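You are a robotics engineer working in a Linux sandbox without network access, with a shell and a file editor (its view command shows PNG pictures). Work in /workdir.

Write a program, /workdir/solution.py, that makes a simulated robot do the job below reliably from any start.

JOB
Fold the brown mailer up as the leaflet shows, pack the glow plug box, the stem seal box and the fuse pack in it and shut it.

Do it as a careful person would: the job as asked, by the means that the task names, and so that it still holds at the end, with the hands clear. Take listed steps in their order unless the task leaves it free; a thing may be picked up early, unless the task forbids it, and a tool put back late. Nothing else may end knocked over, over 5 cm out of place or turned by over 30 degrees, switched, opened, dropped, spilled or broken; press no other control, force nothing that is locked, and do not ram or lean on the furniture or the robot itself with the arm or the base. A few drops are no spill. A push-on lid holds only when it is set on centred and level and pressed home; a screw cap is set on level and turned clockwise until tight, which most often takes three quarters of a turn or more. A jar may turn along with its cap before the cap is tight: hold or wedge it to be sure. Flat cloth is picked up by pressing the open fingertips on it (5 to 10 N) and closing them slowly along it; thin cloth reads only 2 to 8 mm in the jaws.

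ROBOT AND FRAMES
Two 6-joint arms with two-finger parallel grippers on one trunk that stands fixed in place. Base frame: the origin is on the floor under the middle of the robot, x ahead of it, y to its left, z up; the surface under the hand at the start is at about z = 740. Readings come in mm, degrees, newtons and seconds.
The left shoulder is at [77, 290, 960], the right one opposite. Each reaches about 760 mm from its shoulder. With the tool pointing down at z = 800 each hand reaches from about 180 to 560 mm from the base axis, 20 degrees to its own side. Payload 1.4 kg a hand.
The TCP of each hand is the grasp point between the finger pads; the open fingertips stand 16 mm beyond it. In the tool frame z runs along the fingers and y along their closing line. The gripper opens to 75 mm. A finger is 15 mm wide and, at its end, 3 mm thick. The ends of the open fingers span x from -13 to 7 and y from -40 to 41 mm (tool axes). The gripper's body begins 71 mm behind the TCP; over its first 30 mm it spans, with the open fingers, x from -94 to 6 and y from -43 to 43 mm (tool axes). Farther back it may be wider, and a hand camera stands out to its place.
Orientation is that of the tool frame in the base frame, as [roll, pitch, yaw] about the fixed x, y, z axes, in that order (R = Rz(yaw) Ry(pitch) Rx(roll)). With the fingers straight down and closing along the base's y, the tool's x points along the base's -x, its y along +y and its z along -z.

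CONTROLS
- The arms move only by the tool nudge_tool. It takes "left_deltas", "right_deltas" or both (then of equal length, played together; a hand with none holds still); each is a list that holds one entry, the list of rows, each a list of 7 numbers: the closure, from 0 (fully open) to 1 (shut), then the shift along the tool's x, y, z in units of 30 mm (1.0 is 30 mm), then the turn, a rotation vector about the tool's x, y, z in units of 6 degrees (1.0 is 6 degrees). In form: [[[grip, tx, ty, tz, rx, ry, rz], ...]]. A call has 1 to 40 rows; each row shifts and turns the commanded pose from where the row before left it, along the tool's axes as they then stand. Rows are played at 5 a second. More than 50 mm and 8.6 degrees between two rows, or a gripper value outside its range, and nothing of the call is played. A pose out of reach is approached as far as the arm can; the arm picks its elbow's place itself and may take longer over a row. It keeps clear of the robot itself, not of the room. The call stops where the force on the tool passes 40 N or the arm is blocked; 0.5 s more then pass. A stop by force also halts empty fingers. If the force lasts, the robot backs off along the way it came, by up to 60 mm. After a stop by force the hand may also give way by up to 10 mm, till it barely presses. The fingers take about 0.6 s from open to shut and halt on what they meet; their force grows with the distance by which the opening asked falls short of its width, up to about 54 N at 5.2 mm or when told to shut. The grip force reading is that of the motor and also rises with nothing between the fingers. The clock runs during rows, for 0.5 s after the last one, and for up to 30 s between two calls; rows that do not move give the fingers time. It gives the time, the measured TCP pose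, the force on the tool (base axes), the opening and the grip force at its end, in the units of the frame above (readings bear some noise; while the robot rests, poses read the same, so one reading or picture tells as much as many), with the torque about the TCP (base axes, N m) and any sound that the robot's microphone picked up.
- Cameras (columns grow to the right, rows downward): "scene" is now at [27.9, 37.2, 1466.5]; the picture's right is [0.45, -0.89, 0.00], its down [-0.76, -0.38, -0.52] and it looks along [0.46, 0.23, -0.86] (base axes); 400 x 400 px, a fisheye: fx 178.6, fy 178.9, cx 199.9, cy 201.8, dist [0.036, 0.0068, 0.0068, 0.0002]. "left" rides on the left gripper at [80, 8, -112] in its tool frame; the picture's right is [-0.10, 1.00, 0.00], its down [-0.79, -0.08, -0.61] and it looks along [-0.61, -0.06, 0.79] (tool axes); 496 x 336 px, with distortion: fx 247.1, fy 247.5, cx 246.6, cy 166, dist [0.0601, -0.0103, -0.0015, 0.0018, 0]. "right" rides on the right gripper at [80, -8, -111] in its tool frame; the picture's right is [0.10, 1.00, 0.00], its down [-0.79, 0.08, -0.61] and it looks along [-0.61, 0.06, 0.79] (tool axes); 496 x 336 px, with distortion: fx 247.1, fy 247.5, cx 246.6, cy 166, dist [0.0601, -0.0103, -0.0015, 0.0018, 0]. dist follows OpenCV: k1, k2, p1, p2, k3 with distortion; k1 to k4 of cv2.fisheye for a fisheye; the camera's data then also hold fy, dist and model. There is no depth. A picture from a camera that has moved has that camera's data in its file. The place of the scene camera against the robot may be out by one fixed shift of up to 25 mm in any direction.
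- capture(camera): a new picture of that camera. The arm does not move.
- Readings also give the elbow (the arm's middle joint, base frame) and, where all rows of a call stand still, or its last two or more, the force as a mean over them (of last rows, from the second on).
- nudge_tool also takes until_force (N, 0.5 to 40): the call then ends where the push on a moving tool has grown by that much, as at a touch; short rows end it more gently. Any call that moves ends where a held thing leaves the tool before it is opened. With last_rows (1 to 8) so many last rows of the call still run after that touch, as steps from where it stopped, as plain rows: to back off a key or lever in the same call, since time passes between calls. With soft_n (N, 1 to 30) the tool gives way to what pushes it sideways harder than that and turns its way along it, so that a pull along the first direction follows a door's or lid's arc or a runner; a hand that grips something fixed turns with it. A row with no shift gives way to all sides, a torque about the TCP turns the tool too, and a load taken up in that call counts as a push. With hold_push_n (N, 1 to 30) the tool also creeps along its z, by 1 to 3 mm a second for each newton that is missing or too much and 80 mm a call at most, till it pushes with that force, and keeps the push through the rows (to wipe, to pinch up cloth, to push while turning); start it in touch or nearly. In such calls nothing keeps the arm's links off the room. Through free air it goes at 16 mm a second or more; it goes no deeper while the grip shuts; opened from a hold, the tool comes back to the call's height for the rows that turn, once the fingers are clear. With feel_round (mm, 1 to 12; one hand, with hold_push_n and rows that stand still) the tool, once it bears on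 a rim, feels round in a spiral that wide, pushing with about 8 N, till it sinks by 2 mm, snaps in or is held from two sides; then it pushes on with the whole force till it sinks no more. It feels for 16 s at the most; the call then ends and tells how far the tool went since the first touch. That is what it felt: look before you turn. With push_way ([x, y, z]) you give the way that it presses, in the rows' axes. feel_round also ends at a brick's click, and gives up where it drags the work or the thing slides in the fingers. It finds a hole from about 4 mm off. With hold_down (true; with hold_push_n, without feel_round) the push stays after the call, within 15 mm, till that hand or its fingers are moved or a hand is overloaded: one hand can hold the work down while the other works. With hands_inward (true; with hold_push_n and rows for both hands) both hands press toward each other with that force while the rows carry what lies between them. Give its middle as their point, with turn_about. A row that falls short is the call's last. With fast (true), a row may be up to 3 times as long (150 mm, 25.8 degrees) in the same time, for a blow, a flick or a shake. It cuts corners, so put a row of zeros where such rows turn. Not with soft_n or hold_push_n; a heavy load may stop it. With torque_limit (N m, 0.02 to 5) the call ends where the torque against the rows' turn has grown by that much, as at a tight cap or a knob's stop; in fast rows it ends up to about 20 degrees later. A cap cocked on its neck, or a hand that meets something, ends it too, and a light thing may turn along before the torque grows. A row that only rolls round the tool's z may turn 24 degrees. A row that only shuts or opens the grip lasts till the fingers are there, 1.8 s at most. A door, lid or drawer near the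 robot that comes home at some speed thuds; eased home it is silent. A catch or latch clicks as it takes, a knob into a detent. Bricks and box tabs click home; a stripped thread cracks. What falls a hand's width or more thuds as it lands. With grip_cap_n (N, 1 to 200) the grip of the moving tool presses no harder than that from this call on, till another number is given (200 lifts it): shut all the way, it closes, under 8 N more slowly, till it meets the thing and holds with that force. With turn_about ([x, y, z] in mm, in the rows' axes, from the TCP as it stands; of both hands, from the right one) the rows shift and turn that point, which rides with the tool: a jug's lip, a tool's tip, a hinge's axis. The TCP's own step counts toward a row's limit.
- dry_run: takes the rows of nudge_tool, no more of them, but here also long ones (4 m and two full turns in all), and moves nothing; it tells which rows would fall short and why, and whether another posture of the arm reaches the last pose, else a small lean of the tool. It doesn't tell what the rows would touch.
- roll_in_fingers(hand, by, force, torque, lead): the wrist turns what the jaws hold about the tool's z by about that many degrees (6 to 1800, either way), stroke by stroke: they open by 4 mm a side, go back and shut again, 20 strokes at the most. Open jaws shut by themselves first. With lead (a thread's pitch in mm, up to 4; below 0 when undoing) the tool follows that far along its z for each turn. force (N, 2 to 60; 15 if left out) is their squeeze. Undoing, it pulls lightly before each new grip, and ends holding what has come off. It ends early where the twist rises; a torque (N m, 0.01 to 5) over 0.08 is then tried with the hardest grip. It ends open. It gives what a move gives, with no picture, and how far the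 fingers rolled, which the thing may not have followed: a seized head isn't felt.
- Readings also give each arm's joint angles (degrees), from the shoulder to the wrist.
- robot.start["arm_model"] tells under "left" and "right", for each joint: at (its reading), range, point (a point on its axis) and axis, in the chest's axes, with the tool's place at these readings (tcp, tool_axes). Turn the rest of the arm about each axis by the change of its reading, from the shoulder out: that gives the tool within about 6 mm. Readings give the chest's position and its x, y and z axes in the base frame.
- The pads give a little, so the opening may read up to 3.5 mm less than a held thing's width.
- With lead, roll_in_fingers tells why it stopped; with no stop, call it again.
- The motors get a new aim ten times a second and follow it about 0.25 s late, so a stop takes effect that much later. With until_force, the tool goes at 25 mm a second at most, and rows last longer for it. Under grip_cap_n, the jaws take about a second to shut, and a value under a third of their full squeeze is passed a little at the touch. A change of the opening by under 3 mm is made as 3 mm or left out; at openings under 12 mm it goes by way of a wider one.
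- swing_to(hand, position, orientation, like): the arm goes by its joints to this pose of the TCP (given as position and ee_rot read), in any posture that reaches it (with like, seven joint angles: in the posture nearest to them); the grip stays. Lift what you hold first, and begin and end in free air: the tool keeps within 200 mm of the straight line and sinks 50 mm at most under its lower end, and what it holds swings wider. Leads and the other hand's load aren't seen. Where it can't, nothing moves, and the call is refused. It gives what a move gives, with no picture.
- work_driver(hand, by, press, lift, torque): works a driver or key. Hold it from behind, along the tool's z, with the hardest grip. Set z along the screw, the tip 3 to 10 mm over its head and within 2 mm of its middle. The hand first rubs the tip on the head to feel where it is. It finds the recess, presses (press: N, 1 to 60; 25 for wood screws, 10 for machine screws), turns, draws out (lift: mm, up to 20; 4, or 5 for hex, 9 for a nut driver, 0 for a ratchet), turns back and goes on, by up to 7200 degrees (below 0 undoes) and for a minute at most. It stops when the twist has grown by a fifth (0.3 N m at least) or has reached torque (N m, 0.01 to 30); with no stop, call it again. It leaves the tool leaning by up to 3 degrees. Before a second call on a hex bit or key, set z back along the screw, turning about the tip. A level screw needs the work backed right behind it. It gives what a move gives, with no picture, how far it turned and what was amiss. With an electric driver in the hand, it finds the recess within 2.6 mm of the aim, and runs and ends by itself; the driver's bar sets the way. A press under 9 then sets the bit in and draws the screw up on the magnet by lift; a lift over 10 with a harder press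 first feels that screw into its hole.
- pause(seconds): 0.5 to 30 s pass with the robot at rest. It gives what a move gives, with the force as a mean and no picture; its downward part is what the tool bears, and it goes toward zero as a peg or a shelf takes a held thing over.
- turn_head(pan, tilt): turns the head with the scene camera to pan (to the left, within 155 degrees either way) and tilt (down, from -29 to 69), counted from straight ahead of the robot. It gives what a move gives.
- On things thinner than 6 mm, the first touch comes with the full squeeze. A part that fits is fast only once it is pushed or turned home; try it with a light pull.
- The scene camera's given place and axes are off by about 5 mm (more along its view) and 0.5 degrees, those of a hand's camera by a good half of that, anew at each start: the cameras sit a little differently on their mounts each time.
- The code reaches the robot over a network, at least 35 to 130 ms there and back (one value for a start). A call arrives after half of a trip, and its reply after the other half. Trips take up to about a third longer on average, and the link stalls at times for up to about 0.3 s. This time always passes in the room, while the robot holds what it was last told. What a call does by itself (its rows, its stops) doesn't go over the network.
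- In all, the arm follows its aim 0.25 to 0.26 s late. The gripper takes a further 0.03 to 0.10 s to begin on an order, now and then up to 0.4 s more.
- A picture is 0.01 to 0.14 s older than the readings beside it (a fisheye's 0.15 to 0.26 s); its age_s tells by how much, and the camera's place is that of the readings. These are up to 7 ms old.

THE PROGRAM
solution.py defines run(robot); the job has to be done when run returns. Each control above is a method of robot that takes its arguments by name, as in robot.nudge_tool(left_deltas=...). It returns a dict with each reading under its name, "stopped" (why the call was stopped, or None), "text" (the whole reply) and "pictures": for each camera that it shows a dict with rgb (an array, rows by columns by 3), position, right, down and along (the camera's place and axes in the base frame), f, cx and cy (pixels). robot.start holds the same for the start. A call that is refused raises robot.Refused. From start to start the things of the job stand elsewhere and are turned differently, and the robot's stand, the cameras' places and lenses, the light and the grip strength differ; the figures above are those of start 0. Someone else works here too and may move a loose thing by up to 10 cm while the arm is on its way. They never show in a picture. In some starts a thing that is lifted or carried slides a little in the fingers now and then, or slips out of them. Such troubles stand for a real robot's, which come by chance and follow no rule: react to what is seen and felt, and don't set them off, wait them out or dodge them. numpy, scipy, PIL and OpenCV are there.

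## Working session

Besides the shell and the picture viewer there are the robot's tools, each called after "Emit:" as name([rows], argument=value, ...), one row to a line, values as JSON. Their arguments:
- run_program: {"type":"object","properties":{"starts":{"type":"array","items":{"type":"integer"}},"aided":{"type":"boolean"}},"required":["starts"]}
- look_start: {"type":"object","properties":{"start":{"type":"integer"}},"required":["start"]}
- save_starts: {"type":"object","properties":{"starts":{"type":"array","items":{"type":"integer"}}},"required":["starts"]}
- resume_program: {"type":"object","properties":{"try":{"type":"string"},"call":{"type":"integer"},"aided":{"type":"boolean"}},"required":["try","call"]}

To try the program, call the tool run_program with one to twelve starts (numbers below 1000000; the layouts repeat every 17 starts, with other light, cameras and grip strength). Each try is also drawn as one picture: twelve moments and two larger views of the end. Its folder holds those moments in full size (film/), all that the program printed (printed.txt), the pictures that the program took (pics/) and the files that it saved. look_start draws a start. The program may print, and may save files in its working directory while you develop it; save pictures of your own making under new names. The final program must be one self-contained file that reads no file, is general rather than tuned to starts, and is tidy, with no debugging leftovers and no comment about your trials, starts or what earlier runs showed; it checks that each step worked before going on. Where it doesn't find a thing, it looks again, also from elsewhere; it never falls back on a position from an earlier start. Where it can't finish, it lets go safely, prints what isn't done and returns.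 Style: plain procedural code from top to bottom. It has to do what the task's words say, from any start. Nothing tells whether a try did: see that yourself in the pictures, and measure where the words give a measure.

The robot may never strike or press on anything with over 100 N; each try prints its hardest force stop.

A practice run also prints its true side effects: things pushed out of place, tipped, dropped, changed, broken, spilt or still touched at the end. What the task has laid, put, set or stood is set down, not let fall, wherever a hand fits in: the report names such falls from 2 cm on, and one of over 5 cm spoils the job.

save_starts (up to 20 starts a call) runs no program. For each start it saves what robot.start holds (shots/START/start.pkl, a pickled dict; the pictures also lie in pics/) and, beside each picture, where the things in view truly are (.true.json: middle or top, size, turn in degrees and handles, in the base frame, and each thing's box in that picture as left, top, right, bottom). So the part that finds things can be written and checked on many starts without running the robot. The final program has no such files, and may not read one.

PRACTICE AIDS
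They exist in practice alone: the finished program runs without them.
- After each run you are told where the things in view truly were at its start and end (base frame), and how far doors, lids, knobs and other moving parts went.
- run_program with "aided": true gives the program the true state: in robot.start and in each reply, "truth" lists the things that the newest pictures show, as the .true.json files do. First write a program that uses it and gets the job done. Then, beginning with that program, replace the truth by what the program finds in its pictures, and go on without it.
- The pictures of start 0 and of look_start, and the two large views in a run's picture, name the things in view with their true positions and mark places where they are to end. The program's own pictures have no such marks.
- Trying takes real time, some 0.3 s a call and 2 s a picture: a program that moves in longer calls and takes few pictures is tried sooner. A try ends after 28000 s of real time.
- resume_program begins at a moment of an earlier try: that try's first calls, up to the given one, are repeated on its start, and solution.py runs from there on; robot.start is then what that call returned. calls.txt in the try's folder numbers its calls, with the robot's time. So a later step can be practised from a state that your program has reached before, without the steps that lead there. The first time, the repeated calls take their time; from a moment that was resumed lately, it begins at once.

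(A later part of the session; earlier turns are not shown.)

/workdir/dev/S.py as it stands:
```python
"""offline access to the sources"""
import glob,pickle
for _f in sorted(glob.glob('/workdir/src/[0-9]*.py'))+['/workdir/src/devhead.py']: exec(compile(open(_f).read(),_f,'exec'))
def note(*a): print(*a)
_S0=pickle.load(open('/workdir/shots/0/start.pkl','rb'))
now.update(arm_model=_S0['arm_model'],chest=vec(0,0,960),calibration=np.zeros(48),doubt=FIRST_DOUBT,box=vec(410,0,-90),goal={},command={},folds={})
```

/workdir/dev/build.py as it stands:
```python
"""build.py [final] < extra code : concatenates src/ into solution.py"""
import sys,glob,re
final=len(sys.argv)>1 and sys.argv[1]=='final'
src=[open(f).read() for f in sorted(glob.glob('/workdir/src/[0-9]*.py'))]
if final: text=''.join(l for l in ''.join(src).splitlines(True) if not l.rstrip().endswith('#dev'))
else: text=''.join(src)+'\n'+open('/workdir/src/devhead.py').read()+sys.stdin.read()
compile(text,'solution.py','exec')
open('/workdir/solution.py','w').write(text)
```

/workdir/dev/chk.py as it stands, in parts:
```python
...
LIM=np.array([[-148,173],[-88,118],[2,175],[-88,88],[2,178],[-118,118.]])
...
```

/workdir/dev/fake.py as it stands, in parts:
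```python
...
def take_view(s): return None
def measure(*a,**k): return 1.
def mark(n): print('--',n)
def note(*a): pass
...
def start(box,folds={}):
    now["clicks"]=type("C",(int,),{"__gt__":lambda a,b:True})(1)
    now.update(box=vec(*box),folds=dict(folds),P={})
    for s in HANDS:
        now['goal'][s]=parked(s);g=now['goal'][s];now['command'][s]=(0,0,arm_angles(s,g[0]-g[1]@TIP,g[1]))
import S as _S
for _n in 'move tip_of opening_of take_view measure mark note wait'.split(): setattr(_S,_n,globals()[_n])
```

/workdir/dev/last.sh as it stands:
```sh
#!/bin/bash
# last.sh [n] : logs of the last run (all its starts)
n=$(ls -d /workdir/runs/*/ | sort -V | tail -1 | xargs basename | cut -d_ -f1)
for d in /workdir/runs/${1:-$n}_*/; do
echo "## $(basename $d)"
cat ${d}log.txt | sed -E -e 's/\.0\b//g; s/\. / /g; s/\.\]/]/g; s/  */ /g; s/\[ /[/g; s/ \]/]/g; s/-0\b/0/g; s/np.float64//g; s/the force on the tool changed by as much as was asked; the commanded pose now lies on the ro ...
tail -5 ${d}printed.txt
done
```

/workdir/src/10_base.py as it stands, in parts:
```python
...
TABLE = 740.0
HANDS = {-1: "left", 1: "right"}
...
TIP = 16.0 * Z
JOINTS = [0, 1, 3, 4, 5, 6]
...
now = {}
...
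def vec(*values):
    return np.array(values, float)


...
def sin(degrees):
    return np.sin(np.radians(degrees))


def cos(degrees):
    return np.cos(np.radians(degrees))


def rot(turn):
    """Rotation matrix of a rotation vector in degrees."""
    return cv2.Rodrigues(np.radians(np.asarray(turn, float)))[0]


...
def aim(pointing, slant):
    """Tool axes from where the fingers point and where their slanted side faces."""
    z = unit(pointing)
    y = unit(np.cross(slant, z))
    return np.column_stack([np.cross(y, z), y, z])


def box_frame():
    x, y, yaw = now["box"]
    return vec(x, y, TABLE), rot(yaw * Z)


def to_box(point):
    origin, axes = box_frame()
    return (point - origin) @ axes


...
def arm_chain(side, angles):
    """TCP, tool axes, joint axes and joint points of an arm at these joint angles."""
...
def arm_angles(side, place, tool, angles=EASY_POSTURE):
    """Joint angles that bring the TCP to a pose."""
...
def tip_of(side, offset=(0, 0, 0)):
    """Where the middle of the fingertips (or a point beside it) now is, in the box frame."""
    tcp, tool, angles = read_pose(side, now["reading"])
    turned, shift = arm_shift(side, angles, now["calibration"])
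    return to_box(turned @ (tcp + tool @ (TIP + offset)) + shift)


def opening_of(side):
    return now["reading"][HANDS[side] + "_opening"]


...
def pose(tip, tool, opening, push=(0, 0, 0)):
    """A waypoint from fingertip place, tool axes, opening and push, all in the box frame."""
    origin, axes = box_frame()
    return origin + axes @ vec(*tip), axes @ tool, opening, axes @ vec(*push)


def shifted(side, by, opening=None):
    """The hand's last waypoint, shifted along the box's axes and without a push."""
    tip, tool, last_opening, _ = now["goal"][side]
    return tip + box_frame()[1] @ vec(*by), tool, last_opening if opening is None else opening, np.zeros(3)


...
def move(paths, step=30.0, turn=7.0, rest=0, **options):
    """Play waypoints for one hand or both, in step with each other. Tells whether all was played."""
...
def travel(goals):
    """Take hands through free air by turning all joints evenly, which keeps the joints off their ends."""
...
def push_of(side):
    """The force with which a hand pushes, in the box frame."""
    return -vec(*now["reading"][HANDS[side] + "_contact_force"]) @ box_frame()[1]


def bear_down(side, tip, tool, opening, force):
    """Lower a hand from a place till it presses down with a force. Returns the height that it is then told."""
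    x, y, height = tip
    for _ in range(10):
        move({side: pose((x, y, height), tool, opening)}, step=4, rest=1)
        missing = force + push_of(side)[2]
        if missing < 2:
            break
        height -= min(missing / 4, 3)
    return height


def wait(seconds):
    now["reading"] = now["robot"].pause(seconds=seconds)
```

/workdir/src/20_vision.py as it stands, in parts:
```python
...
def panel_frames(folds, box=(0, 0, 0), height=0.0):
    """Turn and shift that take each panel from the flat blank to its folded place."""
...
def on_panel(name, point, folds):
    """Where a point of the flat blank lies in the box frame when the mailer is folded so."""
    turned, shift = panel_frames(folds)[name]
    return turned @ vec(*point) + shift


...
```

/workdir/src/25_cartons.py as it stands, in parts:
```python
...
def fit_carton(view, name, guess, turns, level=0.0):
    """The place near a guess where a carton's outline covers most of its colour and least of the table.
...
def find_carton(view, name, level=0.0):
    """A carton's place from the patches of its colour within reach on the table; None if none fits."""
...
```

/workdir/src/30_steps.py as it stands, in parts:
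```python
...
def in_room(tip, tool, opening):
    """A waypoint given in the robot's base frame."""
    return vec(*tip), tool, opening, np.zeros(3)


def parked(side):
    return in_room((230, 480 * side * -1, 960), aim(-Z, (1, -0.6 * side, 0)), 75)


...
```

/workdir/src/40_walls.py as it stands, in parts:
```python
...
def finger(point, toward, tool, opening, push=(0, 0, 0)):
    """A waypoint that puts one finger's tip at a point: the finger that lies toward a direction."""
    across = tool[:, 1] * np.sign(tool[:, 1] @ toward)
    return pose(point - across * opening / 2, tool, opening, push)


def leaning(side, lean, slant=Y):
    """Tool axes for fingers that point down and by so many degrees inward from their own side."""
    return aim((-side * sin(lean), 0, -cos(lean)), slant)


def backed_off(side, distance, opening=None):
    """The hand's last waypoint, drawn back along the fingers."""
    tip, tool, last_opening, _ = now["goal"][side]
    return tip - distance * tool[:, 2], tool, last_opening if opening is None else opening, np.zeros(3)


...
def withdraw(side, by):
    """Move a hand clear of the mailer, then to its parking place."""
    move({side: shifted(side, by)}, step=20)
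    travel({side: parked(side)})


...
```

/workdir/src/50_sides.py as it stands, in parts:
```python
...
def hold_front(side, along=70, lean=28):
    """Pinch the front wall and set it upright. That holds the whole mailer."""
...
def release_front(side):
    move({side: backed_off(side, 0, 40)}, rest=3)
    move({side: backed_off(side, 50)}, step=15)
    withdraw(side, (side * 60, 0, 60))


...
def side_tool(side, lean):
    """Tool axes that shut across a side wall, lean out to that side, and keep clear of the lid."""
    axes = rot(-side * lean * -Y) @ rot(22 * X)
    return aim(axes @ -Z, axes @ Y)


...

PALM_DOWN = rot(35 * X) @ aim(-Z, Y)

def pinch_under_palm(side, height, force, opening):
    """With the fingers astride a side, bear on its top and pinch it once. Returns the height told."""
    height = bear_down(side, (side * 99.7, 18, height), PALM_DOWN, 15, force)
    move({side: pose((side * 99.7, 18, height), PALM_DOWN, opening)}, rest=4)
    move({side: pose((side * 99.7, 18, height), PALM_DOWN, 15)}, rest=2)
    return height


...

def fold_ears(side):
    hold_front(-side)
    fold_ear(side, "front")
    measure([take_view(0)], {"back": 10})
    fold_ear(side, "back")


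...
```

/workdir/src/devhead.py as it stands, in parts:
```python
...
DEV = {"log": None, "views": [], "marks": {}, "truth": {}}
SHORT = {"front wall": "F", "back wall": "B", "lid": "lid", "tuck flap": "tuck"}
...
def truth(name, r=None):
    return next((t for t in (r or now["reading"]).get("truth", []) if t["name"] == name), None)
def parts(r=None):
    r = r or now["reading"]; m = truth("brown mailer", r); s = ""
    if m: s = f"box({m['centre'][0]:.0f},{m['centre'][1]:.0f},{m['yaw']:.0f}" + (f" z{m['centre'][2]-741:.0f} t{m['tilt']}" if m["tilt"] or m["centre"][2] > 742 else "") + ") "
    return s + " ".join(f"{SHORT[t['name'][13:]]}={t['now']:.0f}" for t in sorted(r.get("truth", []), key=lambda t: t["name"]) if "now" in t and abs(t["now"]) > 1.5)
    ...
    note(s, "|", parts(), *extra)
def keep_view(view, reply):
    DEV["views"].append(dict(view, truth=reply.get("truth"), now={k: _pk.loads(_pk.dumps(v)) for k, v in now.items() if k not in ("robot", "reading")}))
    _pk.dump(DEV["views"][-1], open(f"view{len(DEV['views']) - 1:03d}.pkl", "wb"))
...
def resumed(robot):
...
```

```bash
cd /workdir && python3 - <<'E'
p='src/10_base.py';s=open(p).read()
a=s.index('def bear_down');b=s.index('def wait(')
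s=s[:a]+'''def bear_down(side, force, depth=25.0):
    """Lower a hand till it presses down with a force. Tells whether it came to press within a depth."""
    while force + push_of(side)[2] > 2:
        drop = min((force + push_of(side)[2]) / 4, 3)
        depth -= drop
        if depth < 0:
            return False
        move({side: shifted(side, -drop * Z)}, rest=1)
    return True


def set_jaws(side, opening, rest=3, **options):
    move({side: (*now["goal"][side][:2], opening, now["goal"][side][3])}, rest=rest, **options)


def joint_room(side, waypoint):
    """How many degrees all joints keep from their ends at a waypoint; below zero if it is out of reach."""
    tcp = waypoint[0] - waypoint[1] @ TIP
    angles = arm_angles(side, tcp, waypoint[1])
    low, high = np.array(now["arm_model"][HANDS[side]]["range"])[JOINTS].T
    return min(np.min(angles - low), np.min(high - angles)) - 50 * (np.linalg.norm(arm_chain(side, angles)[0] - tcp) > 2)


'''+s[b:]
open(p,'w').write(s)
p='src/50_sides.py';s=open(p).read()
a=s.index('PALM_DOWN =');b=s.index('def fold_ears')
s=s[:a]+'''def pinch_under_palm(side, force, opening):
    """With the fingers astride a side, bear on its top and pinch it once."""
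    bear_down(side, force)
    set_jaws(side, opening, 4)
    set_jaws(side, 15, 2)


def seat_tabs(side):
    """Squeeze a rolled side flat, bear on its top with the palm and pinch it till its tabs click home."""
    level, palm, middle, heard = side_tool(side, -2), rot(35 * X) @ aim(-Z, Y), side * 99.7, now["clicks"]
    move({side: [pose((side * 86, -8, 26), level, 36), pose((side * 85, -8, 12), level, 39)]}, step=4, rest=1)
    move({side: [pose((side * (105 - opening / 2), -8, 12), level, opening) for opening in (33, 27, 21, 15)]}, step=2)
    move({side: pose((middle, -8, 12), level, 0)}, step=3, rest=4)
    now["box"][:2] += box_frame()[1][:2, 0] * (tip_of(side)[0] - middle)
    move({side: pose((middle, -8, 12), level, 22)}, rest=2)
    move({side: [pose((middle, -4, 24), level, 22), pose((middle, 18, 28), palm, 22), pose((middle, 18, 18), palm, 15)]},
         step=6, turn=4, rest=1)
    for force, opening in [(force, opening) for force in (9, 13, 9, 17) for opening in (8, 9, 6, 0)]:
        pinch_under_palm(side, force, opening)
        if now["clicks"] > heard:
            break
    for _ in range(2):
        pinch_under_palm(side, 18, 0)
    move({side: pose((middle, 18, 24), palm, 30)}, step=5, rest=1)
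    move({side: backed_off(side, 75)}, step=15)
    withdraw(side, (side * 80, 0, 30))
    return now["clicks"] > heard


'''+s[b:]
open(p,'w').write(s)
E
cat > src/35_carry.py <<'E'


# ---------------------------------------------------------------- carrying cartons

GENTLE = 11.0


def at_carton(place, grip, height, opening, back=0.0):
    """A waypoint with the fingers astride a carton. A grip is a half turn or none, a tilt and a lean."""
    half_turn, tilt, lean = grip
    heading = rot((place[2] + half_turn) * Z)
    tool = heading @ rot(lean * X) @ rot(-tilt * Y) @ aim(-Z, X)
    return in_room(vec(place[0], place[1], TABLE + height) + heading @ (4 * X) - back * tool[:, 2], tool, opening)


def grip_room(side, place, grip):
    return min(joint_room(side, at_carton(place, grip, height, 0)) for height in (5, 100))


def pick_up(side, name, place, grip):
    """Look at a carton from close by, take it by its long sides and lift it. Tells whether it is held."""
    width = CARTONS[name][1]
    travel({side: at_carton(place, grip, 110, 75, 40)})
    move({side: at_carton(place, grip, 15, 75, 70)}, step=20, rest=2)
    place, explained, covered = fit_carton(take_view(side), name, place, (-10, 0, 10))
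    note("carton", name, place, round(explained, 2), round(covered, 2), (truth(name) or {}).get("centre"), (truth(name) or {}).get("yaw"))  #dev
    if explained < 0.15 or covered < 0.8:
        return False
    move({side: [at_carton(place, grip, 32, 75, 10), at_carton(place, grip, 8, 75)]}, step=12, rest=1)
    bear_down(side, 8, 14)
    level = tip_of(side)[2]
    move({side: at_carton(place, grip, level + 2.5, width + 10)}, rest=2)
    set_jaws(side, 0, 6, grip_cap_n=GENTLE)
    move({side: shifted(side, 25 * Z)}, step=10, rest=1)
    note("held", opening_of(side), now["reading"][HANDS[side] + "_gripper_force"], truth(name))  #dev
    return abs(opening_of(side) - width) < 5


def set_down(side, name, place, grip, level=0.0):
    """Carry the held carton to a place and set it down there. Tells whether it was still held."""
    width = CARTONS[name][1]
    move({side: shifted(side, (115 - tip_of(side)[2]) * Z)}, step=20)
    travel({side: at_carton(place, grip, 115, 0)})
    held = abs(opening_of(side) - width) < 5
    if held:
        move({side: at_carton(place, grip, level + 12, 0)}, step=12, rest=1)
        bear_down(side, 8, 18)
        note("set", tip_of(side), truth(name))  #dev
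    set_jaws(side, width + 12, 4, grip_cap_n=200)
    move({side: at_carton(place, grip, 115, width + 12)}, step=15)
    return held
E
cat > src/60_pack.py <<'E'


# ---------------------------------------------------------------- packing

# Each carton's place in the box frame (X, Y, turn), the level that it rests on and the tilt of the hand.
BERTHS = {"stem seal box": ((-35, 0, 90), 3, 30), "fuse pack": ((37, 0, 90), 3, 30), "glow plug box": ((0, -6, 0), 20, 15)}


def berth_of(name):
    (x, y, turn), level, tilt = BERTHS[name]
    origin, axes = box_frame()
    return vec(*(origin + axes @ (x, y, 0))[:2], now["box"][2] + turn), level, tilt


def pack(name):
    view = take_view(0)
    place = find_carton(view, name)
    note("found", name, place)  #dev
    side = -1 if place[1] > 0 else 1
    berth, level, tilt = berth_of(name)
    grips = [(half_turn, tilt, 0) for half_turn in (0, 180)]
    if pick_up(side, name, place, max(grips, key=lambda grip: grip_room(side, place, grip))):
        set_down(side, name, berth, max(grips, key=lambda grip: grip_room(side, berth, grip)), level)
    travel({side: parked(side)})
E
cd dev; python3 - <<'E'
s=open('fake.py').read()
s=s.replace("import S as _S","def push_of(s): return vec(0,0,-30)\nimport S as _S").replace("'move tip_of","'push_of move tip_of")
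s+='''
TRAY={"front":89,"back":89}
for _s in (1,-1): TRAY.update({(n,_s):90 for n in("front ear","back ear","outer","top","inner")})
'''
open('fake.py','w').write(s)
E
python3 - <<'E'
from fake import *
import S
start((412,2,-94),TRAY)
P={'stem seal box':vec(365,-343,170),'fuse pack':vec(514,-360,35),'glow plug box':vec(462,378,-87)}
S.find_carton=lambda v,n:P[n]
S.fit_carton=lambda v,n,p,t:(p,1,1)
S.truth=lambda n:None; now['reading']={'left_gripper_force':0,'right_gripper_force':0}
for n in P:
    S.opening_of=lambda s:CARTONS[n][1]
    print(n);pack(n)
E
```

```text
stem seal box
set_down:43  r tuck:0fin+ wing+:0fin- lid:0fin+
set_jaws:271  r top-:4fin+ inner-:4fin+
pack:24  r m13j3 tuck:0fin+ lid:0fin+ wing+:0fin+
fuse pack
set_down:43  r wing+:0fin+ lid:0fin- tuck:0body
set_jaws:271  r inner+:6fin-
pack:24  r m13j3 tuck:0fin+ wing+:1fin+
glow plug box
pick_up:23  l m14j3
set_down:43  l wing-:0fin- tuck:0body lid:0fin-
pack:24  l m13j3 lid:0fin+ tuck:0fin+ wing-:0fin+
```

```bash
cd /workdir && python3 - <<'E'
p='src/35_carry.py';s=open(p).read()
a=s.index('def set_down')
s=s[:a]+'''def set_down(side, name, place, grip, level=0.0, via=np.zeros(3)):
    """Carry the held carton to a place, by way of a point beside it, and set it down. Tells whether it was still held."""
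    width = CARTONS[name][1]
    move({side: shifted(side, (110 - tip_of(side)[2]) * Z)}, step=20)
    travel({side: at_carton(place + via, grip, 110, 0)})
    move({side: at_carton(place, grip, 110, 0)}, step=20, rest=1)
    held = abs(opening_of(side) - width) < 5
    if held:
        move({side: at_carton(place, grip, level + 12, 0)}, step=12, rest=1)
        bear_down(side, 8, 18)
        note("set", tip_of(side), truth(name))  #dev
    set_jaws(side, width + 10, 4, grip_cap_n=200)
    move({side: [at_carton(place, grip, 110, width + 10), at_carton(place + via, grip, 130, width + 10)]}, step=20)
    return held
'''
open(p,'w').write(s)
p='src/60_pack.py';s=open(p).read()
s=s.replace("(-35, 0, 90)","(-32, 0, 90)").replace("(37, 0, 90)","(36, 0, 90)").replace("grip_room(side, berth, grip)), level)","grip_room(side, berth, grip)), level,\n                 box_frame()[1] @ (side * 240, -15, 0))")
open(p,'w').write(s)
E
cd dev; python3 - <<'E'
from fake import *
import S
start((412,2,-94),TRAY)
P={'stem seal box':vec(365,-343,170),'fuse pack':vec(514,-360,35),'glow plug box':vec(462,378,-87)}
S.find_carton=lambda v,n:P[n]
S.fit_carton=lambda v,n,p,t:(p,1,1)
S.truth=lambda n:None; now['reading']={'left_gripper_force':0,'right_gripper_force':0}
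for n in P:
    S.opening_of=lambda s:CARTONS[n][1]
    print(n);pack(n)
E
cd ..; python3 dev/build.py <<'E'
def run(robot):
    resumed(robot)
    for name in CARTONS:
        pack(name)
    measure([take_view(0)], {"back": 3, "lid": 5})
    mark("packed")
E
```

```text
stem seal box
pack:25  r m13j3
fuse pack
set_jaws:271  r inner+:7fin-
pack:25  r m13j3
glow plug box
pick_up:23  l m14j3
pack:25  l m13j3
```

Emit:
resume_program(try="053_start0", call=276, aided=true)

```text
start 0: the program ran to its end; ended at 771 s after 92 calls; force stops 0; side effects: none; picture: runs/054_start0/film.png
truly, at the start (base frame, mm): brown mailer middle [425.0, 25.0, 741.0], turned -102.0 degrees; glow plug box middle [462.0, 378.0, 748.0], turned -87.0 degrees; brown mailer inside top [428.0, 24.0, 743.0], turned -102.0 degrees; stem seal box middle [365.0, -343.0, 748.0], turned 170.0 degrees; fuse pack middle [514.0, -360.0, 748.0], turned 35.0 degrees; brown mailer right inner wall middle [380.0, -190.0, 741.0], turned to 0.0 degrees (shut 90.0, open 0.0); brown mailer right wall top middle [388.0, -151.0, 741.0], turned to 0.0 degrees (shut 90.0, open 0.0); brown mailer left front ear middle [356.0, 170.0, 741.0], turned to -0.0 degrees (shut 90.0, open 0.0); brown mailer front wall middle [329.0, 45.0, 741.0], turned to 0.0 degrees (shut 90.0, open 0.0); brown mailer right outer wall middle [396.0, -112.0, 741.0], turned to 0.0 degrees (shut 90.0, open 0.0); brown mailer right front ear middle [304.0, -80.0, 741.0], turned to -0.0 degrees (shut 90.0, open 0.0); brown mailer left outer wall middle [453.0, 162.0, 741.0], turned to 0.0 degrees (shut 90.0, open 0.0); brown mailer right back ear middle [493.0, -120.0, 741.0], turned to 0.0 degrees (shut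 90.0, open 0.0); brown mailer left wall top middle [461.0, 201.0, 741.0], turned to 0.0 degrees (shut 90.0, open 0.0); brown mailer left inner wall middle [469.0, 239.0, 741.0], turned to 0.0 degrees (shut 90.0, open 0.0); brown mailer left back ear middle [545.0, 130.0, 741.0], turned to 0.0 degrees (shut 90.0, open 0.0)
truly, at the end (base frame, mm): brown mailer middle [414.0, 2.0, 741.0], turned -93.0 degrees; glow plug box middle [406.0, 3.0, 768.0], turned 86.0 degrees; brown mailer inside top [418.0, 1.0, 743.0], turned -93.0 degrees
truly, parts that move: brown mailer right inner wall turns from 90 (shut) to 0 (open) degrees: 0 at the start, 0 to 110 on the way, 88.2 at the end; brown mailer right wall top turns from 90 (shut) to 0 (open) degrees: 0 at the start, 0 to 91.6 on the way, 91.3 at the end; brown mailer left front ear turns from 90 (shut) to 0 (open) degrees: -0 at the start, -0 to 100.1 on the way, 89.5 at the end; brown mailer front wall turns from 90 (shut) to 0 (open) degrees: 0 at the start, 0 to 89.5 on the way, 89.4 at the end; brown mailer right outer wall turns from 90 (shut) to 0 (open) degrees: 0 at the start, 0 to 90.3 on the way, 89.6 at the end; brown mailer right front ear turns from 90 (shut) to 0 (open) degrees: -0 at the start, -0 to 90 on the way, 89.5 at the end; brown mailer left outer wall turns from 90 (shut) to 0 (open) degrees: 0 at the start, 0 to 90.3 on the way, 89.6 at the end; brown mailer right back ear turns from 90 (shut) to 0 (open) degrees: 0 at the start, 0 to 90 on the way, 89.5 at the end
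```

```bash
cd /workdir && dev/last.sh | cut -c1-200 | grep -v -E "travel|withdraw" | sed 's/|.*Ri=88//'; grep pause runs/054*/calls.txt | tail -1
```

```text
## 054_start0
resumed 053_start0/marks.pkl 1
found stem seal box [361.1 -342.1 172.5]
625 pick_up r[348 -57 76] e[-1 -1 0] F[-1 1 -1] o74  Ro=90 Rt=91
carton stem seal box [358.1 -336.1 171] 0.44 1 [365, -343, 748] 170
628 pick_up r[344 -26 7] e[-1 -2 -1] F[-1 0 -2] o74  Ro=90 Rt=91
628 bear_down r[344 -26 5] e[-1 -2 -1] F[0 1 -2] o74  Ro=90 Rt=91
630 bear_down r[344 -25 4] e[-1 -1 -1] F[0 1 -3] o74  Ro=90 Rt=91
630 bear_down r[344 -26 3] e[-1 -1 -1] F[-1 0 -3] o74  Ro=90 Rt=91
632 bear_down r[344 -25 2] e[-1 -1 0] F[2 4 -10] o74  Ro=90 Rt=91
633 pick_up r[344 -25 3] e[-1 -1 -2] F[-1 -2 2] o64  Ro=90 Rt=91
636 set_jaws r[344 -24 3] e[-1 0 -1] F[0 0 0] o53  Ro=90 Rt=91
637 pick_up r[345 -24 28] e[0 0 -2] F[0 0 3] o53  Ro=90 Rt=91
held 52.9 12.5 {'name': 'stem seal box', 'centre': [364, -342, 774], 'size': [85, 54, 17], 'yaw': 171, 'tilt': 0, 'foot_top_z': [765, 782]}
639 set_down r[346 -20 111] e[1 4 -1] F[0 0 3] o53  Ro=90 Rt=91
644 set_down r[-34 2 111] e[-2 -2 1] F[-5 2 0] o53  Rt=91
646 set_down r[-33 2 16] e[-1 -2 1] F[0 1 -1] o53  Ro=90 Rt=91
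647 bear_down r[-33 2 14] e[-1 -2 1] F[-1 1 -1] o53  Ro=90 Rt=91
648 bear_down r[-33 2 13] e[-1 -2 1] F[0 0 -2] o53  Ro=90 Rt=91
649 bear_down r[-33 1 11] e[-1 -3 1] F[0 0 -2] o53  Ro=90 Rt=91
650 bear_down r[-32 2 9] e[0 -2 1] F[0 -1 -1] o53  Ro=90 Rt=91
651 bear_down r[-32 2 8] e[0 -2 1] F[0 0 -1] o53  Ro=90 Rt=91
652 bear_down r[-32 2 7] e[0 -2 1] F[0 2 -2] o53  Ro=90 Rt=91
653 bear_down r[-32 1 6] e[0 -3 2] F[-1 1 -5] o53  Ro=90 Rt=91
654 bear_down r[-32 2 6] e[0 -2 3] F[-2 1 -7] o53  Ro=90 Rt=91
set [-32.1 1.6 6] {'name': 'stem seal box', 'centre': [411, 38, 752], 'size': [85, 54, 17], 'yaw': 177, 'tilt': 0, 'foot_top_z': [743, 760]}
657 set_jaws r[-33 1 7] e[-1 -3 4] F[0 1 -1] o64  Ro=90 Rt=91
661 set_down r[210 -12 128] e[2 -1 -2] F[1 -2 1] o64  Ro=90 Rt=91
found fuse pack [509 -357.4 37]
670 pick_up r[377 101 75] e[1 0 0] F[0 0 -1] o75  Ro=90 Rt=91
carton fuse pack [508 -354.4 35] 0.88 0.98 [514, -360, 748] 35
672 pick_up r[350 126 10] e[-1 1 2] F[0 1 -1] o75  Ro=90 Rt=91
674 bear_down r[350 127 8] e[0 1 1] F[-2 1 -2] o75  Ro=90 Rt=91
674 bear_down r[350 127 6] e[0 1 1] F[0 0 -2] o75  Ro=90 Rt=91
676 bear_down r[350 126 4] e[0 1 1] F[0 2 -1] o75  Ro=90 Rt=91
677 bear_down r[350 126 2] e[-1 0 1] F[0 0 -2] o75  Ro=90 Rt=91
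678 bear_down r[350 126 1] e[-1 0 1] F[0 5 -4] o75  Ro=90 Rt=91
679 bear_down r[350 126 1] e[-1 0 2] F[1 4 -7] o75  Ro=90 Rt=91
680 pick_up r[350 127 2] e[-1 1 -2] F[-1 1 1] o56  Ro=90 Rt=91
683 set_jaws r[350 127 2] e[-1 1 -2] F[-1 -2 0] o45  Ro=90 Rt=91
684 pick_up r[350 127 25] e[0 1 -4] F[1 0 3] o45  Ro=90 Rt=91
held 45 11.1 {'name': 'fuse pack', 'centre': [514, -361, 771], 'size': [76, 46, 17], 'yaw': 35, 'tilt': 0, 'foot_top_z': [762, 779]}
686 set_down r[351 129 110] e[0 4 -4] F[0 0 2] o45  Ro=90 Rt=91
692 set_down r[34 4 110] e[-2 0 0] F[-3 3 1] o45  Ro=90 Rt=91
694 set_down r[35 2 16] e[-1 -2 1] F[0 1 -2] o45  Ro=90 Rt=91
695 bear_down r[36 3 14] e[0 -1 1] F[0 0 -1] o45  Ro=90 Rt=91
696 bear_down r[36 3 12] e[0 -1 0] F[-2 1 -1] o45  Ro=90 Rt=91
697 bear_down r[36 3 11] e[0 -1 1] F[-1 0 -2] o45  Ro=90 Rt=91
698 bear_down r[36 3 9] e[0 -1 1] F[1 0 -1] o45  Ro=90 Rt=91
699 bear_down r[36 2 7] e[0 -2 0] F[0 0 -2] o45  Ro=90 Rt=91
700 bear_down r[36 3 6] e[0 -1 1] F[0 0 -2] o45  Ro=90 Rt=91
701 bear_down r[36 3 5] e[0 -1 2] F[-2 2 -6] o45  Ro=90 Rt=91
set [36.3 2.7 5.5] {'name': 'fuse pack', 'centre': [409, -31, 752], 'size': [76, 46, 17], 'yaw': -3, 'tilt': 0, 'foot_top_z': [743, 760]}
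704 set_jaws r[36 3 6] e[0 -1 3] F[0 1 -1] o56  Ro=90 Rt=91
709 set_down r[278 -12 127] e[2 -1 -3] F[1 -3 -1] o56  Ro=90 Rt=91
found glow plug box [458.7 378.4 95.5]
717 pick_up l[-360 28 86] e[1 -1 4] F[1 0 -3] o75 | box(412,2,-94) B=89 F=89 Lbe=90 Lfe=90 Li=88 Lo=90 Lt=92
carton glow plug box [458.2 375.9 92] 0.72 0.99 [462, 378, 748] -87
719 pick_up l[-375 26 11] e[1 0 3] F[0 0 -1] o75 | box(412,2,-94) B=89 F=89 Lbe=90 Li=88 Lt=92
720 bear_down l[-375 26 10] e[1 1 3] F[-1 2 -1] o75 | box(412,2,-94) B=89 F=89 Lbe=90 Li=88 Lt=92
721 bear_down l[-376 27 8] e[1 1 3] F[0 1 -1] o75 | box(412,2,-94) B=89 F=89 Lbe=90 Li=88 Lt=92
722 bear_down l[-376 27 6] e[1 1 3] F[0 2 -1] o75 | box(412,2,-94) B=89 F=89 Lbe=90 Li=88 Lt=92
723 bear_down l[-376 26 4] e[1 0 3] F[0 1 -1] o75 | box(412,2,-94) B=89 F=89 Lbe=90 Li=88 Lt=92
724 bear_down l[-376 26 2] e[1 1 3] F[-1 2 -2] o75 | box(412,2,-94) B=89 F=89 Lbe=90 Li=88 Lt=92
725 bear_down l[-376 27 1] e[1 1 3] F[0 -1 -1] o75 | box(412,2,-94) B=89 F=89 Lbe=90 Li=88 Lt=92
726 bear_down l[-376 26 -1] e[1 1 3] F[-1 0 -3] o75 | box(412,2,-94) B=89 F=89 Lbe=90 Li=88 Lt=92
727 bear_down l[-376 26 -1] e[0 0 4] F[-1 0 -6] o75 | box(412,2,-94) B=89 F=89 Lbe=90 Li=88 Lt=92
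728 bear_down l[-376 26 -1] e[0 0 5] F[-1 0 -6] o75 | box(412,2,-94) B=89 F=89 Lbe=90 Li=88 Lt=92
729 pick_up l[-375 27 1] e[1 1 -1] F[-1 1 2] o52 | box(412,2,-94) B=89 F=89 Lbe=90 Li=88 Lt=92
732 set_jaws l[-376 26 1] e[1 1 -1] F[1 -1 -1] o42 | box(412,2,-94) B=89 F=89 Lbe=90 Li=88 Lt=92
733 pick_up l[-375 26 25] e[1 0 -1] F[-1 0 4] o42 | box(412,2,-94) B=89 F=89 Lbe=90 Li=88 Lt=92
held 41.5 9.6 {'name': 'glow plug box', 'centre': [461, 378, 773], 'size': [115, 42, 17], 'yaw': -87, 'tilt': 0, 'foot_top_z': [765, 782]}
735 set_down l[-376 30 109] e[0 4 -3] F[0 -1 4] o42 | box(412,2,-94) B=89 F=89 Lbe=90 Li=88 Lt=92
745 set_down l[5 -5 112] e[1 1 2] F[3 6 2] o42  Ro=90 Rt=91
747 set_down l[5 -4 34] e[1 2 2] F[0 1 1] o42  Ro=90 Rt=91 the left forearm leant on something, up to 19 N
748 bear_down l[5 -4 32] e[1 2 2] F[3 3 0] o42  Ro=90 Rt=91
749 bear_down l[4 -5 30] e[0 1 2] F[0 -1 0] o42  Ro=90 Rt=91
750 bear_down l[3 -6 28] e[-1 0 3] F[1 1 -1] o42  Ro=90 Rt=91
751 bear_down l[3 -6 27] e[-1 0 3] F[0 1 -1] o42  Ro=90 Rt=91
752 bear_down l[3 -7 25] e[-1 -1 3] F[0 0 -1] o42  Ro=90 Rt=91
753 bear_down l[3 -6 23] e[-1 0 3] F[1 1 -1] o42  Ro=90 Rt=91
754 bear_down l[3 -7 22] e[-1 -1 3] F[0 1 -1] o42  Ro=90 Rt=91
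755 bear_down l[3 -7 20] e[-1 -1 3] F[1 1 -4] o42  Ro=90 Rt=91
756 bear_down l[3 -7 20] e[-1 -1 4] F[1 1 -5] o42  Ro=90 Rt=91
757 bear_down l[3 -7 19] e[-1 -1 4] F[1 0 -5] o42  Ro=90 Rt=91
758 bear_down l[3 -6 19] e[-1 0 4] F[0 -2 -7] o42  Ro=90 Rt=91
set [2.9 -6.3 18.8] {'name': 'glow plug box', 'centre': [405, 3, 768], 'size': [115, 42, 17], 'yaw': 86, 'tilt': 0, 'foot_top_z': [760, 777]}
760 set_jaws l[3 -6 17] e[-1 0 2] F[2 3 -3] o52  Ro=90 Rt=91
764 set_down l[-238 -18 130] e[-2 3 0] F[-1 -3 0] o52  Ro=90 Rt=91
measured [410.7 6.1 -93.1] {'back': 87, 'lid': 0} 54 of 67
=== MARK packed t 770.5 box(414,2,-93) 
368 770.5 s pause
```

```bash
cd /workdir
python3 - <<'E'
p='src/devhead.py';s=open(p).read()
a=s.index('def parts');b=s.index('def keep_view')
s=s[:a]+'''def parts(r=None, changed=False):
    r = r or now["reading"]; m = truth("brown mailer", r); d = {}
    if m: d["box"] = f"({m['centre'][0]:.0f},{m['centre'][1]:.0f},{m['yaw']:.0f}" + (f" z{m['centre'][2]-741:.0f} t{m['tilt']}" if m["tilt"] or m["centre"][2] > 742 else "") + ")"
    d.update({SHORT[t['name'][13:]] + "=": f"{t['now']:.0f}".replace("-0", "0") for t in sorted(r.get("truth", []), key=lambda t: t["name"]) if "now" in t})
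    old = DEV.setdefault("old", {})
    out = " ".join(k + v for k, v in d.items() if (v != old.get(k, "0") if changed else v != "0"))
    old.update(d)
    return out
def report(paths, bad=False):
    r = now["reading"]; f = _sys._getframe(2)
    name = f.f_code.co_name
    extra = [l.replace("the held thing left the tool; the commanded pose is now the measured one", "LEFT")[:150] for l in r["text"].split("\\n") if not l.startswith(("t:", "left_", "right_", "chest", "head", "left joints", "right joints"))]
    if name in DEV.get("quiet", ("travel", "withdraw", "bear_down")) and not extra: return
    if name in ("set_jaws", "travel"): name = f.f_back.f_code.co_name
    s = f"{r['t']:.0f} {name[:10]} "
    for side in paths:
        h = HANDS[side]
        s += f"{h[0]}{tip_of(side).round()} e{(tip_of(side) - to_box(now['goal'][side][0])).round()} F{-(r[h + '_contact_force'] @ box_frame()[1]).round()} o{r[h + '_opening']:.0f} "
    note(s, parts(changed=True), *extra)
'''+s[b:]
open(p,'w').write(s)
p='src/60_pack.py';s=open(p).read()
s=s.replace("max(grips, key=lambda grip: grip_room(side, berth, grip)), level","grips[side > 0 and not BERTHS[name][0][2]], level")
open(p,'w').write(s)
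E
cat > src/70_lid.py <<'E'


# ---------------------------------------------------------------- wings, tuck flap and lid

def wing_pusher(side, angle, opening):
    """A waypoint with the front finger against the outside of a wing that stands at this angle."""
    point = on_panel(("wing", side), (side * 139, 202, -4), {**now["folds"], ("wing", side): angle})
    return finger(point, -Y, aim((-side * cos(30), 0, -sin(30)), -Z), opening)


def fold_wing(side):
    """Sweep a wing round with one finger and pinch it flat on the lid, so that it springs back to square."""
    start = wing_pusher(side, -20, 30)
    travel({side: (start[0] + box_frame()[1] @ (side * 110, 0, 50), *start[1:])})
    move({side: start}, step=20)
    sweep = [wing_pusher(side, angle, np.interp(angle, (0, 60), (30, 70))) for angle in range(-5, 135, 15)]
    move({side: sweep}, step=6, rest=1)
    flat, tool = on_panel("lid", (side * 60, 202, 3), now["folds"]), box_frame()[1].T @ start[1]
    move({side: [pose(flat, tool, opening) for opening in (60, 50, 40, 30, 20)]})
    set_jaws(side, 0, 6, grip_cap_n=15)
    move({side: [pose(flat, tool, opening) for opening in (20, 30, 40, 50, 60)]}, grip_cap_n=200)
    move({side: [wing_pusher(side, angle, 70) for angle in range(130, 50, -15)]}, step=6)
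    now["folds"]["wing", side] = 88
    withdraw(side, (side * 90, 0, 20))


def tuck_grip(side, lid, tuck, opening, clear=0.0):
    """A waypoint for pinching the tuck flap's side edge, at these angles of the lid and the flap."""
    axes, shift = panel_frames({**now["folds"], "lid": lid, "tuck": tuck})["tuck"]
    tool = aim(axes @ (-side * cos(20), sin(20), 0), axes @ -Y)
    return pose(axes @ (side * (73 + clear), 254 + 36, 1.5) + shift, tool, opening)


def lid_presser(side, lid, push=0.0):
    """A waypoint with the shut fingers on top of the lid."""
    return pose(on_panel("lid", (side * 15, 222, -2), {**now["folds"], "lid": lid}), leaning(side, 25), 0, -push * Z)


def pinch_tuck(side):
    lid = now["folds"].get("lid", 0)
    travel({side: tuck_grip(side, lid, 0, 50, 130)})
    move({side: tuck_grip(side, lid, 0, 50)}, step=15, rest=1)
    set_jaws(side, 0, 4)
    return opening_of(side) > 1


def shut_lid(side):
    """Lead the lid down by its pinched tuck flap, till the flap is inside the front wall, and press it home."""
    first = now["folds"].get("lid", 0)
    stations = [(first, 0), (8, 20), (16, 40), (25, 60), (35, 80), (45, 98), (52, 109), (58, 110)]
    for lid, tuck in stations[1:]:  #dev
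        move({side: tuck_grip(side, lid, tuck, 0)}, step=6, turn=4, rest=1)  #dev
    move({side: [tuck_grip(side, lid, tuck, 0) for lid, tuck in [(62, 109), (67, 106)]]}, step=3, rest=1)
    mark("tucked")  #dev
    above = lid_presser(-side, 67)
    travel({-side: (above[0] + box_frame()[1] @ (-side * 90, 0, 60), *above[1:])})
    move({-side: [(above[0] + 20 * Z, *above[1:]), above]}, step=12, rest=1)
    set_jaws(side, 9)
    move({side: tuck_grip(side, 67, 106, 9, 50)}, step=6)
    withdraw(side, (side * 60, 0, 30))
    move({-side: [lid_presser(-side, lid) for lid in range(70, 91, 5)]}, step=4, rest=1)
    bear_down(-side, 10, 12)
    move({-side: shifted(-side, 0 * Z)}, rest=2)
    move({-side: shifted(-side, 40 * Z)}, step=5, rest=2)
    withdraw(-side, (-side * 80, 0, 30))


def fold_wings():
    hold_front(1, 58, 22)
    fold_wing(-1)
    release_front(1)
    hold_front(-1, 58, 22)
    fold_wing(1)
    measure([take_view(0)], {"lid": 8, ("wing", 1): 10, ("wing", -1): 10})
    mark("wings")  #dev
E
cd dev; python3 - <<'E'
from fake import *
start((412,2,-94),TRAY)
fold_wings();pinch_tuck(1);release_front(-1)
import S
tg=S.tuck_grip
def t2(side,lid,tuck,*a):
    now['folds'].update(lid=lid,tuck=tuck);return tg(side,lid,tuck,*a)
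S.tuck_grip=t2
lp=S.lid_presser
def l2(side,lid,*a):
    now['folds'].update(lid=lid);return lp(side,lid,*a)
S.lid_presser=l2
shut_lid(1)
b,l,t=berth_of('glow plug box');print(grip_room(-1,b,(0,t,0)),grip_room(1,b,(180,t,0)))
E
```

```text
fold_wing:14  l m-25j3
fold_wing:15  l m-14j3
fold_wing:17  l wing-:0body
fold_wing:19  l wing-:0body
set_jaws:271  l lid:0fin- wing-:0fin-
fold_wing:21  l wing-:0body
fold_wing:22  l wing-:0body
withdraw:76  l m5j3
withdraw:77  l m5j3
withdraw:77  r m13j3
hold_front:16  l m14j3
fold_wing:14  r m7j3
fold_wing:15  r m13j3
fold_wing:17  r m6j5 wing+:0body
fold_wing:19  r m4j5 wing+:0body
set_jaws:271  r m4j5 lid:0fin- wing+:0fin-
fold_wing:21  r m4j5 wing+:0body
fold_wing:22  r m6j5 wing+:0body
withdraw:77  r m13j3
-- wings
pinch_tuck:41  r m-97j3
pinch_tuck:42  r m-134j3 wing+:3fin-
set_jaws:271  r m-134j3 lid:0fin- tuck:6fin- wing+:1fin-
withdraw:77  l m13j3
shut_lid:52  r m-131j3 lid:0fin- wing+:0fin- tuck:6fin-
shut_lid:52  r m-118j3 lid:0fin- wing+:0fin- tuck:6fin-
shut_lid:52  r m-99j3 lid:0fin- wing+:0fin- tuck:6fin-
shut_lid:52  r m-53j3 lid:1fin- wing+:1fin- tuck:6fin-
shut_lid:52  r m8j4 lid:3fin- wing+:1fin- tuck:6fin-
shut_lid:52  r lid:3fin- wing+:1fin- tuck:6fin-
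shut_lid:52  r lid:3fin- wing+:1fin- tuck:6fin-
shut_lid:53  r lid:3fin- wing+:1fin- tuck:6fin-
-- tucked
set_jaws:271  r lid:3fin- tuck:6fin+ wing+:2fin-
withdraw:77  r m13j3
withdraw:77  l m13j3
33.31261076359748 34.85862080671438
```

```bash
cd /workdir/dev; python3 - <<'E'
from fake import *
def mj(side,wp):
    tcp=wp[0]-wp[1]@TIP;q=arm_angles(side,tcp,wp[1]);mg=np.minimum(q-LIM[:,0],LIM[:,1]-q)
    return f"{mg.min():.0f}j{mg.argmin()}" if np.linalg.norm(arm_chain(side,q)[0]-tcp)<2 else 'X'
start((412,2,-90),TRAY)
print('wing')
for tilt in(30,40,50):
  for sl in(-1,1):
    print(tilt,sl,[mj(1,pose(p,aim((-cos(tilt),0,-sin(tilt)),sl*Z),0)) for p in[(140,95,143),(92,48,143),(60,60,143)]])
print('tuck pinch')
for box in[(412,2,-90),(400,0,-105),(390,20,-120)]:
  start(box,TRAY)
  for tilt,sl in[(20,-1),(10,-1),(0,-1),(-45,1),(-30,1),(-45,-1)]:
    o=[]
    for lid,tuck in[(0,0),(8,20),(16,40),(25,60),(35,80),(45,98),(55,110),(67,106)] if tilt>=0 else[(0,0),(0,30),(0,60),(0,90),(0,120),(0,140)]:
        axes,shift=panel_frames({**now["folds"],"lid":lid,"tuck":tuck})["tuck"]
        o.append(mj(1,pose(axes@(73,290,1.5)+shift,aim(axes@(-cos(tilt),sin(tilt),0),axes@Y*sl),0)))
    print(box[2],tilt,sl,*o)
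E
```

```text
wing
30 -1 ['28j4', '19j5', '11j5']
30 1 ['28j4', '30j4', '31j4']
40 -1 ['29j5', '19j5', '12j5']
40 1 ['31j3', '40j4', '41j4']
50 -1 ['26j5', '17j5', '12j5']
50 1 ['28j3', '40j3', '41j3']
tuck pinch
-90 20 -1 -211j3 -20j4 -99j3 -66j3 -8j3 14j4 18j4 20j4
-90 10 -1 -15j4 -11j4 -8j4 -4j4 2j4 6j4 10j4 11j4
-90 0 -1 -63j5 -35j5 -7j5 5j4 4j3 -1j3 -7j3 -14j3
-90 -45 1 22j3 51j5 31j2 -8j3 -50j3 -58j3
-90 -30 1 30j4 38j4 31j2 -6j3 -44j3 -53j3
-90 -45 -1 15j5 16j5 20j5 -2j3 -42j3 -56j3
-105 20 -1 -34j4 -25j4 -15j4 -12j3 9j4 20j4 28j2 22j2
-105 10 -1 -27j4 -60j5 -27j5 -6j3 15j4 21j4 16j3 5j3
-105 0 -1 -63j5 -35j5 -7j5 -5j3 -10j3 -16j3 -23j3 -32j3
-105 -45 1 44j3 52j2 25j2 -11j3 -56j3 -63j3
-105 -30 1 38j4 42j2 20j2 -15j3 -52j3 -59j3
-105 -45 -1 -5j5 -1j5 10j5 -13j3 -54j3 -65j3
-120 20 -1 -80j5 -56j5 -39j3 -13j3 18j3 20j2 16j2 13j2
-120 10 -1 -72j5 -45j5 -26j3 -15j3 -4j3 -0j3 -5j3 -15j3
-120 0 -1 -63j5 -35j5 -15j3 -18j3 -23j3 -29j3 -36j3 -44j3
-120 -45 1 59j3 48j2 30j2 -5j3 -55j3 -65j3
-120 -30 1 50j2 34j2 19j2 -13j3 -52j3 -61j3
-120 -45 -1 -29j5 -21j5 -3j5 -17j3 -62j3 -73j3
```

```bash
cd /workdir
cat > src/70_lid.py <<'E'


# ---------------------------------------------------------------- wings, tuck flap and lid

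def lid_tool(side, lid):
    """Tool axes that shut across the lid and reach it from one side and from its free end."""
    axes = panel_frames({**now["folds"], "lid": lid})["lid"][0]
    return aim(axes @ (-side * cos(40), -sin(40), 0), axes @ -Y)


def lid_grip(side, lid, across, opening, clear=0.0):
    """A waypoint with the fingers astride the lid, so far from its middle line."""
    tool = lid_tool(side, lid)
    return pose(on_panel("lid", (side * across, 220, 2), {**now["folds"], "lid": lid}) - clear * tool[:, 2], tool, opening)


def wing_pusher(side, lid, angle, opening=60):
    """A waypoint with the front finger against the outside of a wing that stands at this angle."""
    folds = {**now["folds"], "lid": lid, ("wing", side): angle}
    point = on_panel(("wing", side), (side * 127, 214, -3), folds)
    return finger(point, panel_frames(folds)["lid"][0] @ Z, lid_tool(side, lid), opening)


def pinch_lid(side):
    """Hold the upright lid, and with it the mailer, from over a wing that is still flat."""
    lid = now["folds"].get("lid", 0)
    travel({side: lid_grip(side, lid, 170, 50, 60)})
    move({side: [lid_grip(side, lid, 110, 50, 30), lid_grip(side, lid, 73, 50)]}, step=15, rest=1)
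    set_jaws(side, 0, 4)
    return opening_of(side) > 1


def sweep_wing(side, lid, last):
    """From behind a flat wing, sweep it forward and round."""
    start = wing_pusher(side, lid, -25)
    travel({side: (start[0] + box_frame()[1] @ (side * 90, 0, 40), *start[1:])})
    move({side: start}, step=20)
    move({side: [wing_pusher(side, lid, angle) for angle in np.linspace(-10, last, 10)]}, step=6, rest=1)
    now["folds"]["wing", side] = last


def tuck_pusher(side, lid, tuck, depth=45, clear=0.0):
    """A waypoint with the shut fingers against the outside of the tuck flap."""
    point = on_panel("tuck", (side * 30, 254 + depth, -4 - clear), {**now["folds"], "lid": lid, "tuck": tuck})
    forward = np.interp(lid + tuck, (70, 160), (15, 48))
    return pose(point, aim((-side * 0.5, sin(forward), -cos(forward)), -side * X), 0)


def lid_presser(side, lid, clear=0.0):
    """A waypoint with the shut fingers on top of the lid, near its front edge."""
    point = on_panel("lid", (side * 15, 232, -3 - clear), {**now["folds"], "lid": lid})
    return pose(point, aim((-side * 0.5, sin(15), -cos(15)), -side * X), 0)


def fold_wings(lead):
    """Fold both wings and bring the lid down till they are between the side walls. One hand keeps hold of it."""
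    free, lid = -lead, now["folds"].get("lid", 0)
    pinch_lid(free)
    sweep_wing(lead, lid, 130)
    move({lead: [lid_grip(lead, lid, 65, opening) for opening in (52, 44, 36, 28, 20)]})
    set_jaws(lead, 0, 4)
    now["folds"]["wing", lead] = 178
    set_jaws(free, 50)
    move({free: [lid_grip(free, lid, 110, 50, 30), lid_grip(free, lid, 170, 50, 40)]}, step=15)
    sweep_wing(free, lid, 112)
    lids = np.linspace(lid, 48, 9)
    move({lead: [lid_grip(lead, angle, 65, 0) for angle in lids], free: [wing_pusher(free, angle, 112) for angle in lids]},
         step=6, turn=4, rest=1)
    now["folds"].update({"lid": 48, ("wing", free): 90})
    move({free: shifted(free, (free * 45, 0, 5))}, step=8)
    move({free: shifted(free, (free * 60, 0, 40))}, step=20)


def tuck_in(lead):
    """Bend the tuck flap down and lower the lid till the flap is inside the front wall."""
    free = -lead
    above = tuck_pusher(free, 48, 0, clear=30)
    travel({free: (above[0] + box_frame()[1] @ (free * 110, 0, 20), *above[1:])})
    move({free: above}, step=20)
    move({free: [tuck_pusher(free, 48, tuck) for tuck in range(0, 121, 12)]}, step=6, turn=5, rest=1)
    stations = [(52, 120, 41), (56, 120, 37), (60, 118, 33), (64, 114, 29), (68, 110, 25)]
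    move({lead: [lid_grip(lead, lid, 65, 0) for lid, _, _ in stations],
          free: [tuck_pusher(free, *station) for station in stations]}, step=4, rest=1)
    now["folds"].update(lid=68, tuck=104)
    move({free: tuck_pusher(free, 68, 104, 22, 15)}, step=5)


def press_lid(lead):
    """Take the lid over from the hand that leads it and press it home."""
    free = -lead
    move({free: [shifted(free, 55 * Z), lid_presser(free, 68, 20), lid_presser(free, 68, 1)]}, step=10, rest=1)
    mark("tucked")  #dev
    set_jaws(lead, 20)
    move({lead: [lid_grip(lead, 68, 100, 20), lid_grip(lead, 68, 125, 20, 20)]}, step=6, rest=1)
    now["folds"]["wing", lead] = 90
    withdraw(lead, (lead * 60, 0, 40))
    move({free: [lid_presser(free, lid) for lid in range(70, 91, 5)]}, step=4, rest=1)
    bear_down(free, 12, 12)
    set_jaws(free, 0)
    move({free: shifted(free, 40 * Z)}, step=5, rest=2)
    now["folds"].update(lid=90, tuck=90)
    withdraw(free, (free * 80, 0, 30))
E
cd dev; python3 - <<'E'
from fake import *
start((412,2,-94),TRAY)
fold_wings(-1);tuck_in(-1);press_lid(-1)
E
```

```text
pinch_lid:27  r m13j3
pinch_lid:28  r m9j5
set_jaws:271  r m9j5 lid:2fin- wing+:0fin-
sweep_wing:36  l m-12j3
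sweep_wing:37  l m-3j3
sweep_wing:38  l wing-:3fin+
fold_wings:60  l wing-:2fin+
set_jaws:271  l lid:0fin- tuck:6fin- wing-:0fin-
set_jaws:271  r m9j5
fold_wings:64  r m12j5
sweep_wing:36  r m14j3
sweep_wing:38  r m11j5 wing+:3fin-
fold_wings:67  l lid:0fin- tuck:5fin- wing-:0fin- r m11j5
tuck_in:80  r tuck:0fin-
tuck_in:82  l m8j3 lid:0fin- tuck:5fin- wing-:0fin- r tuck:2body
tuck_in:85  r x214
-- tucked
set_jaws:271  l m8j3 tuck:1fin+
press_lid:94  l m8j3 tuck:6fin+
withdraw:77  l m13j3
press_lid:97  r lid:0fin+ tuck:0fin+
set_jaws:271  r lid:0fin- tuck:0fin+
press_lid:100  r lid:0fin- tuck:0fin+
withdraw:77  r m13j3
```

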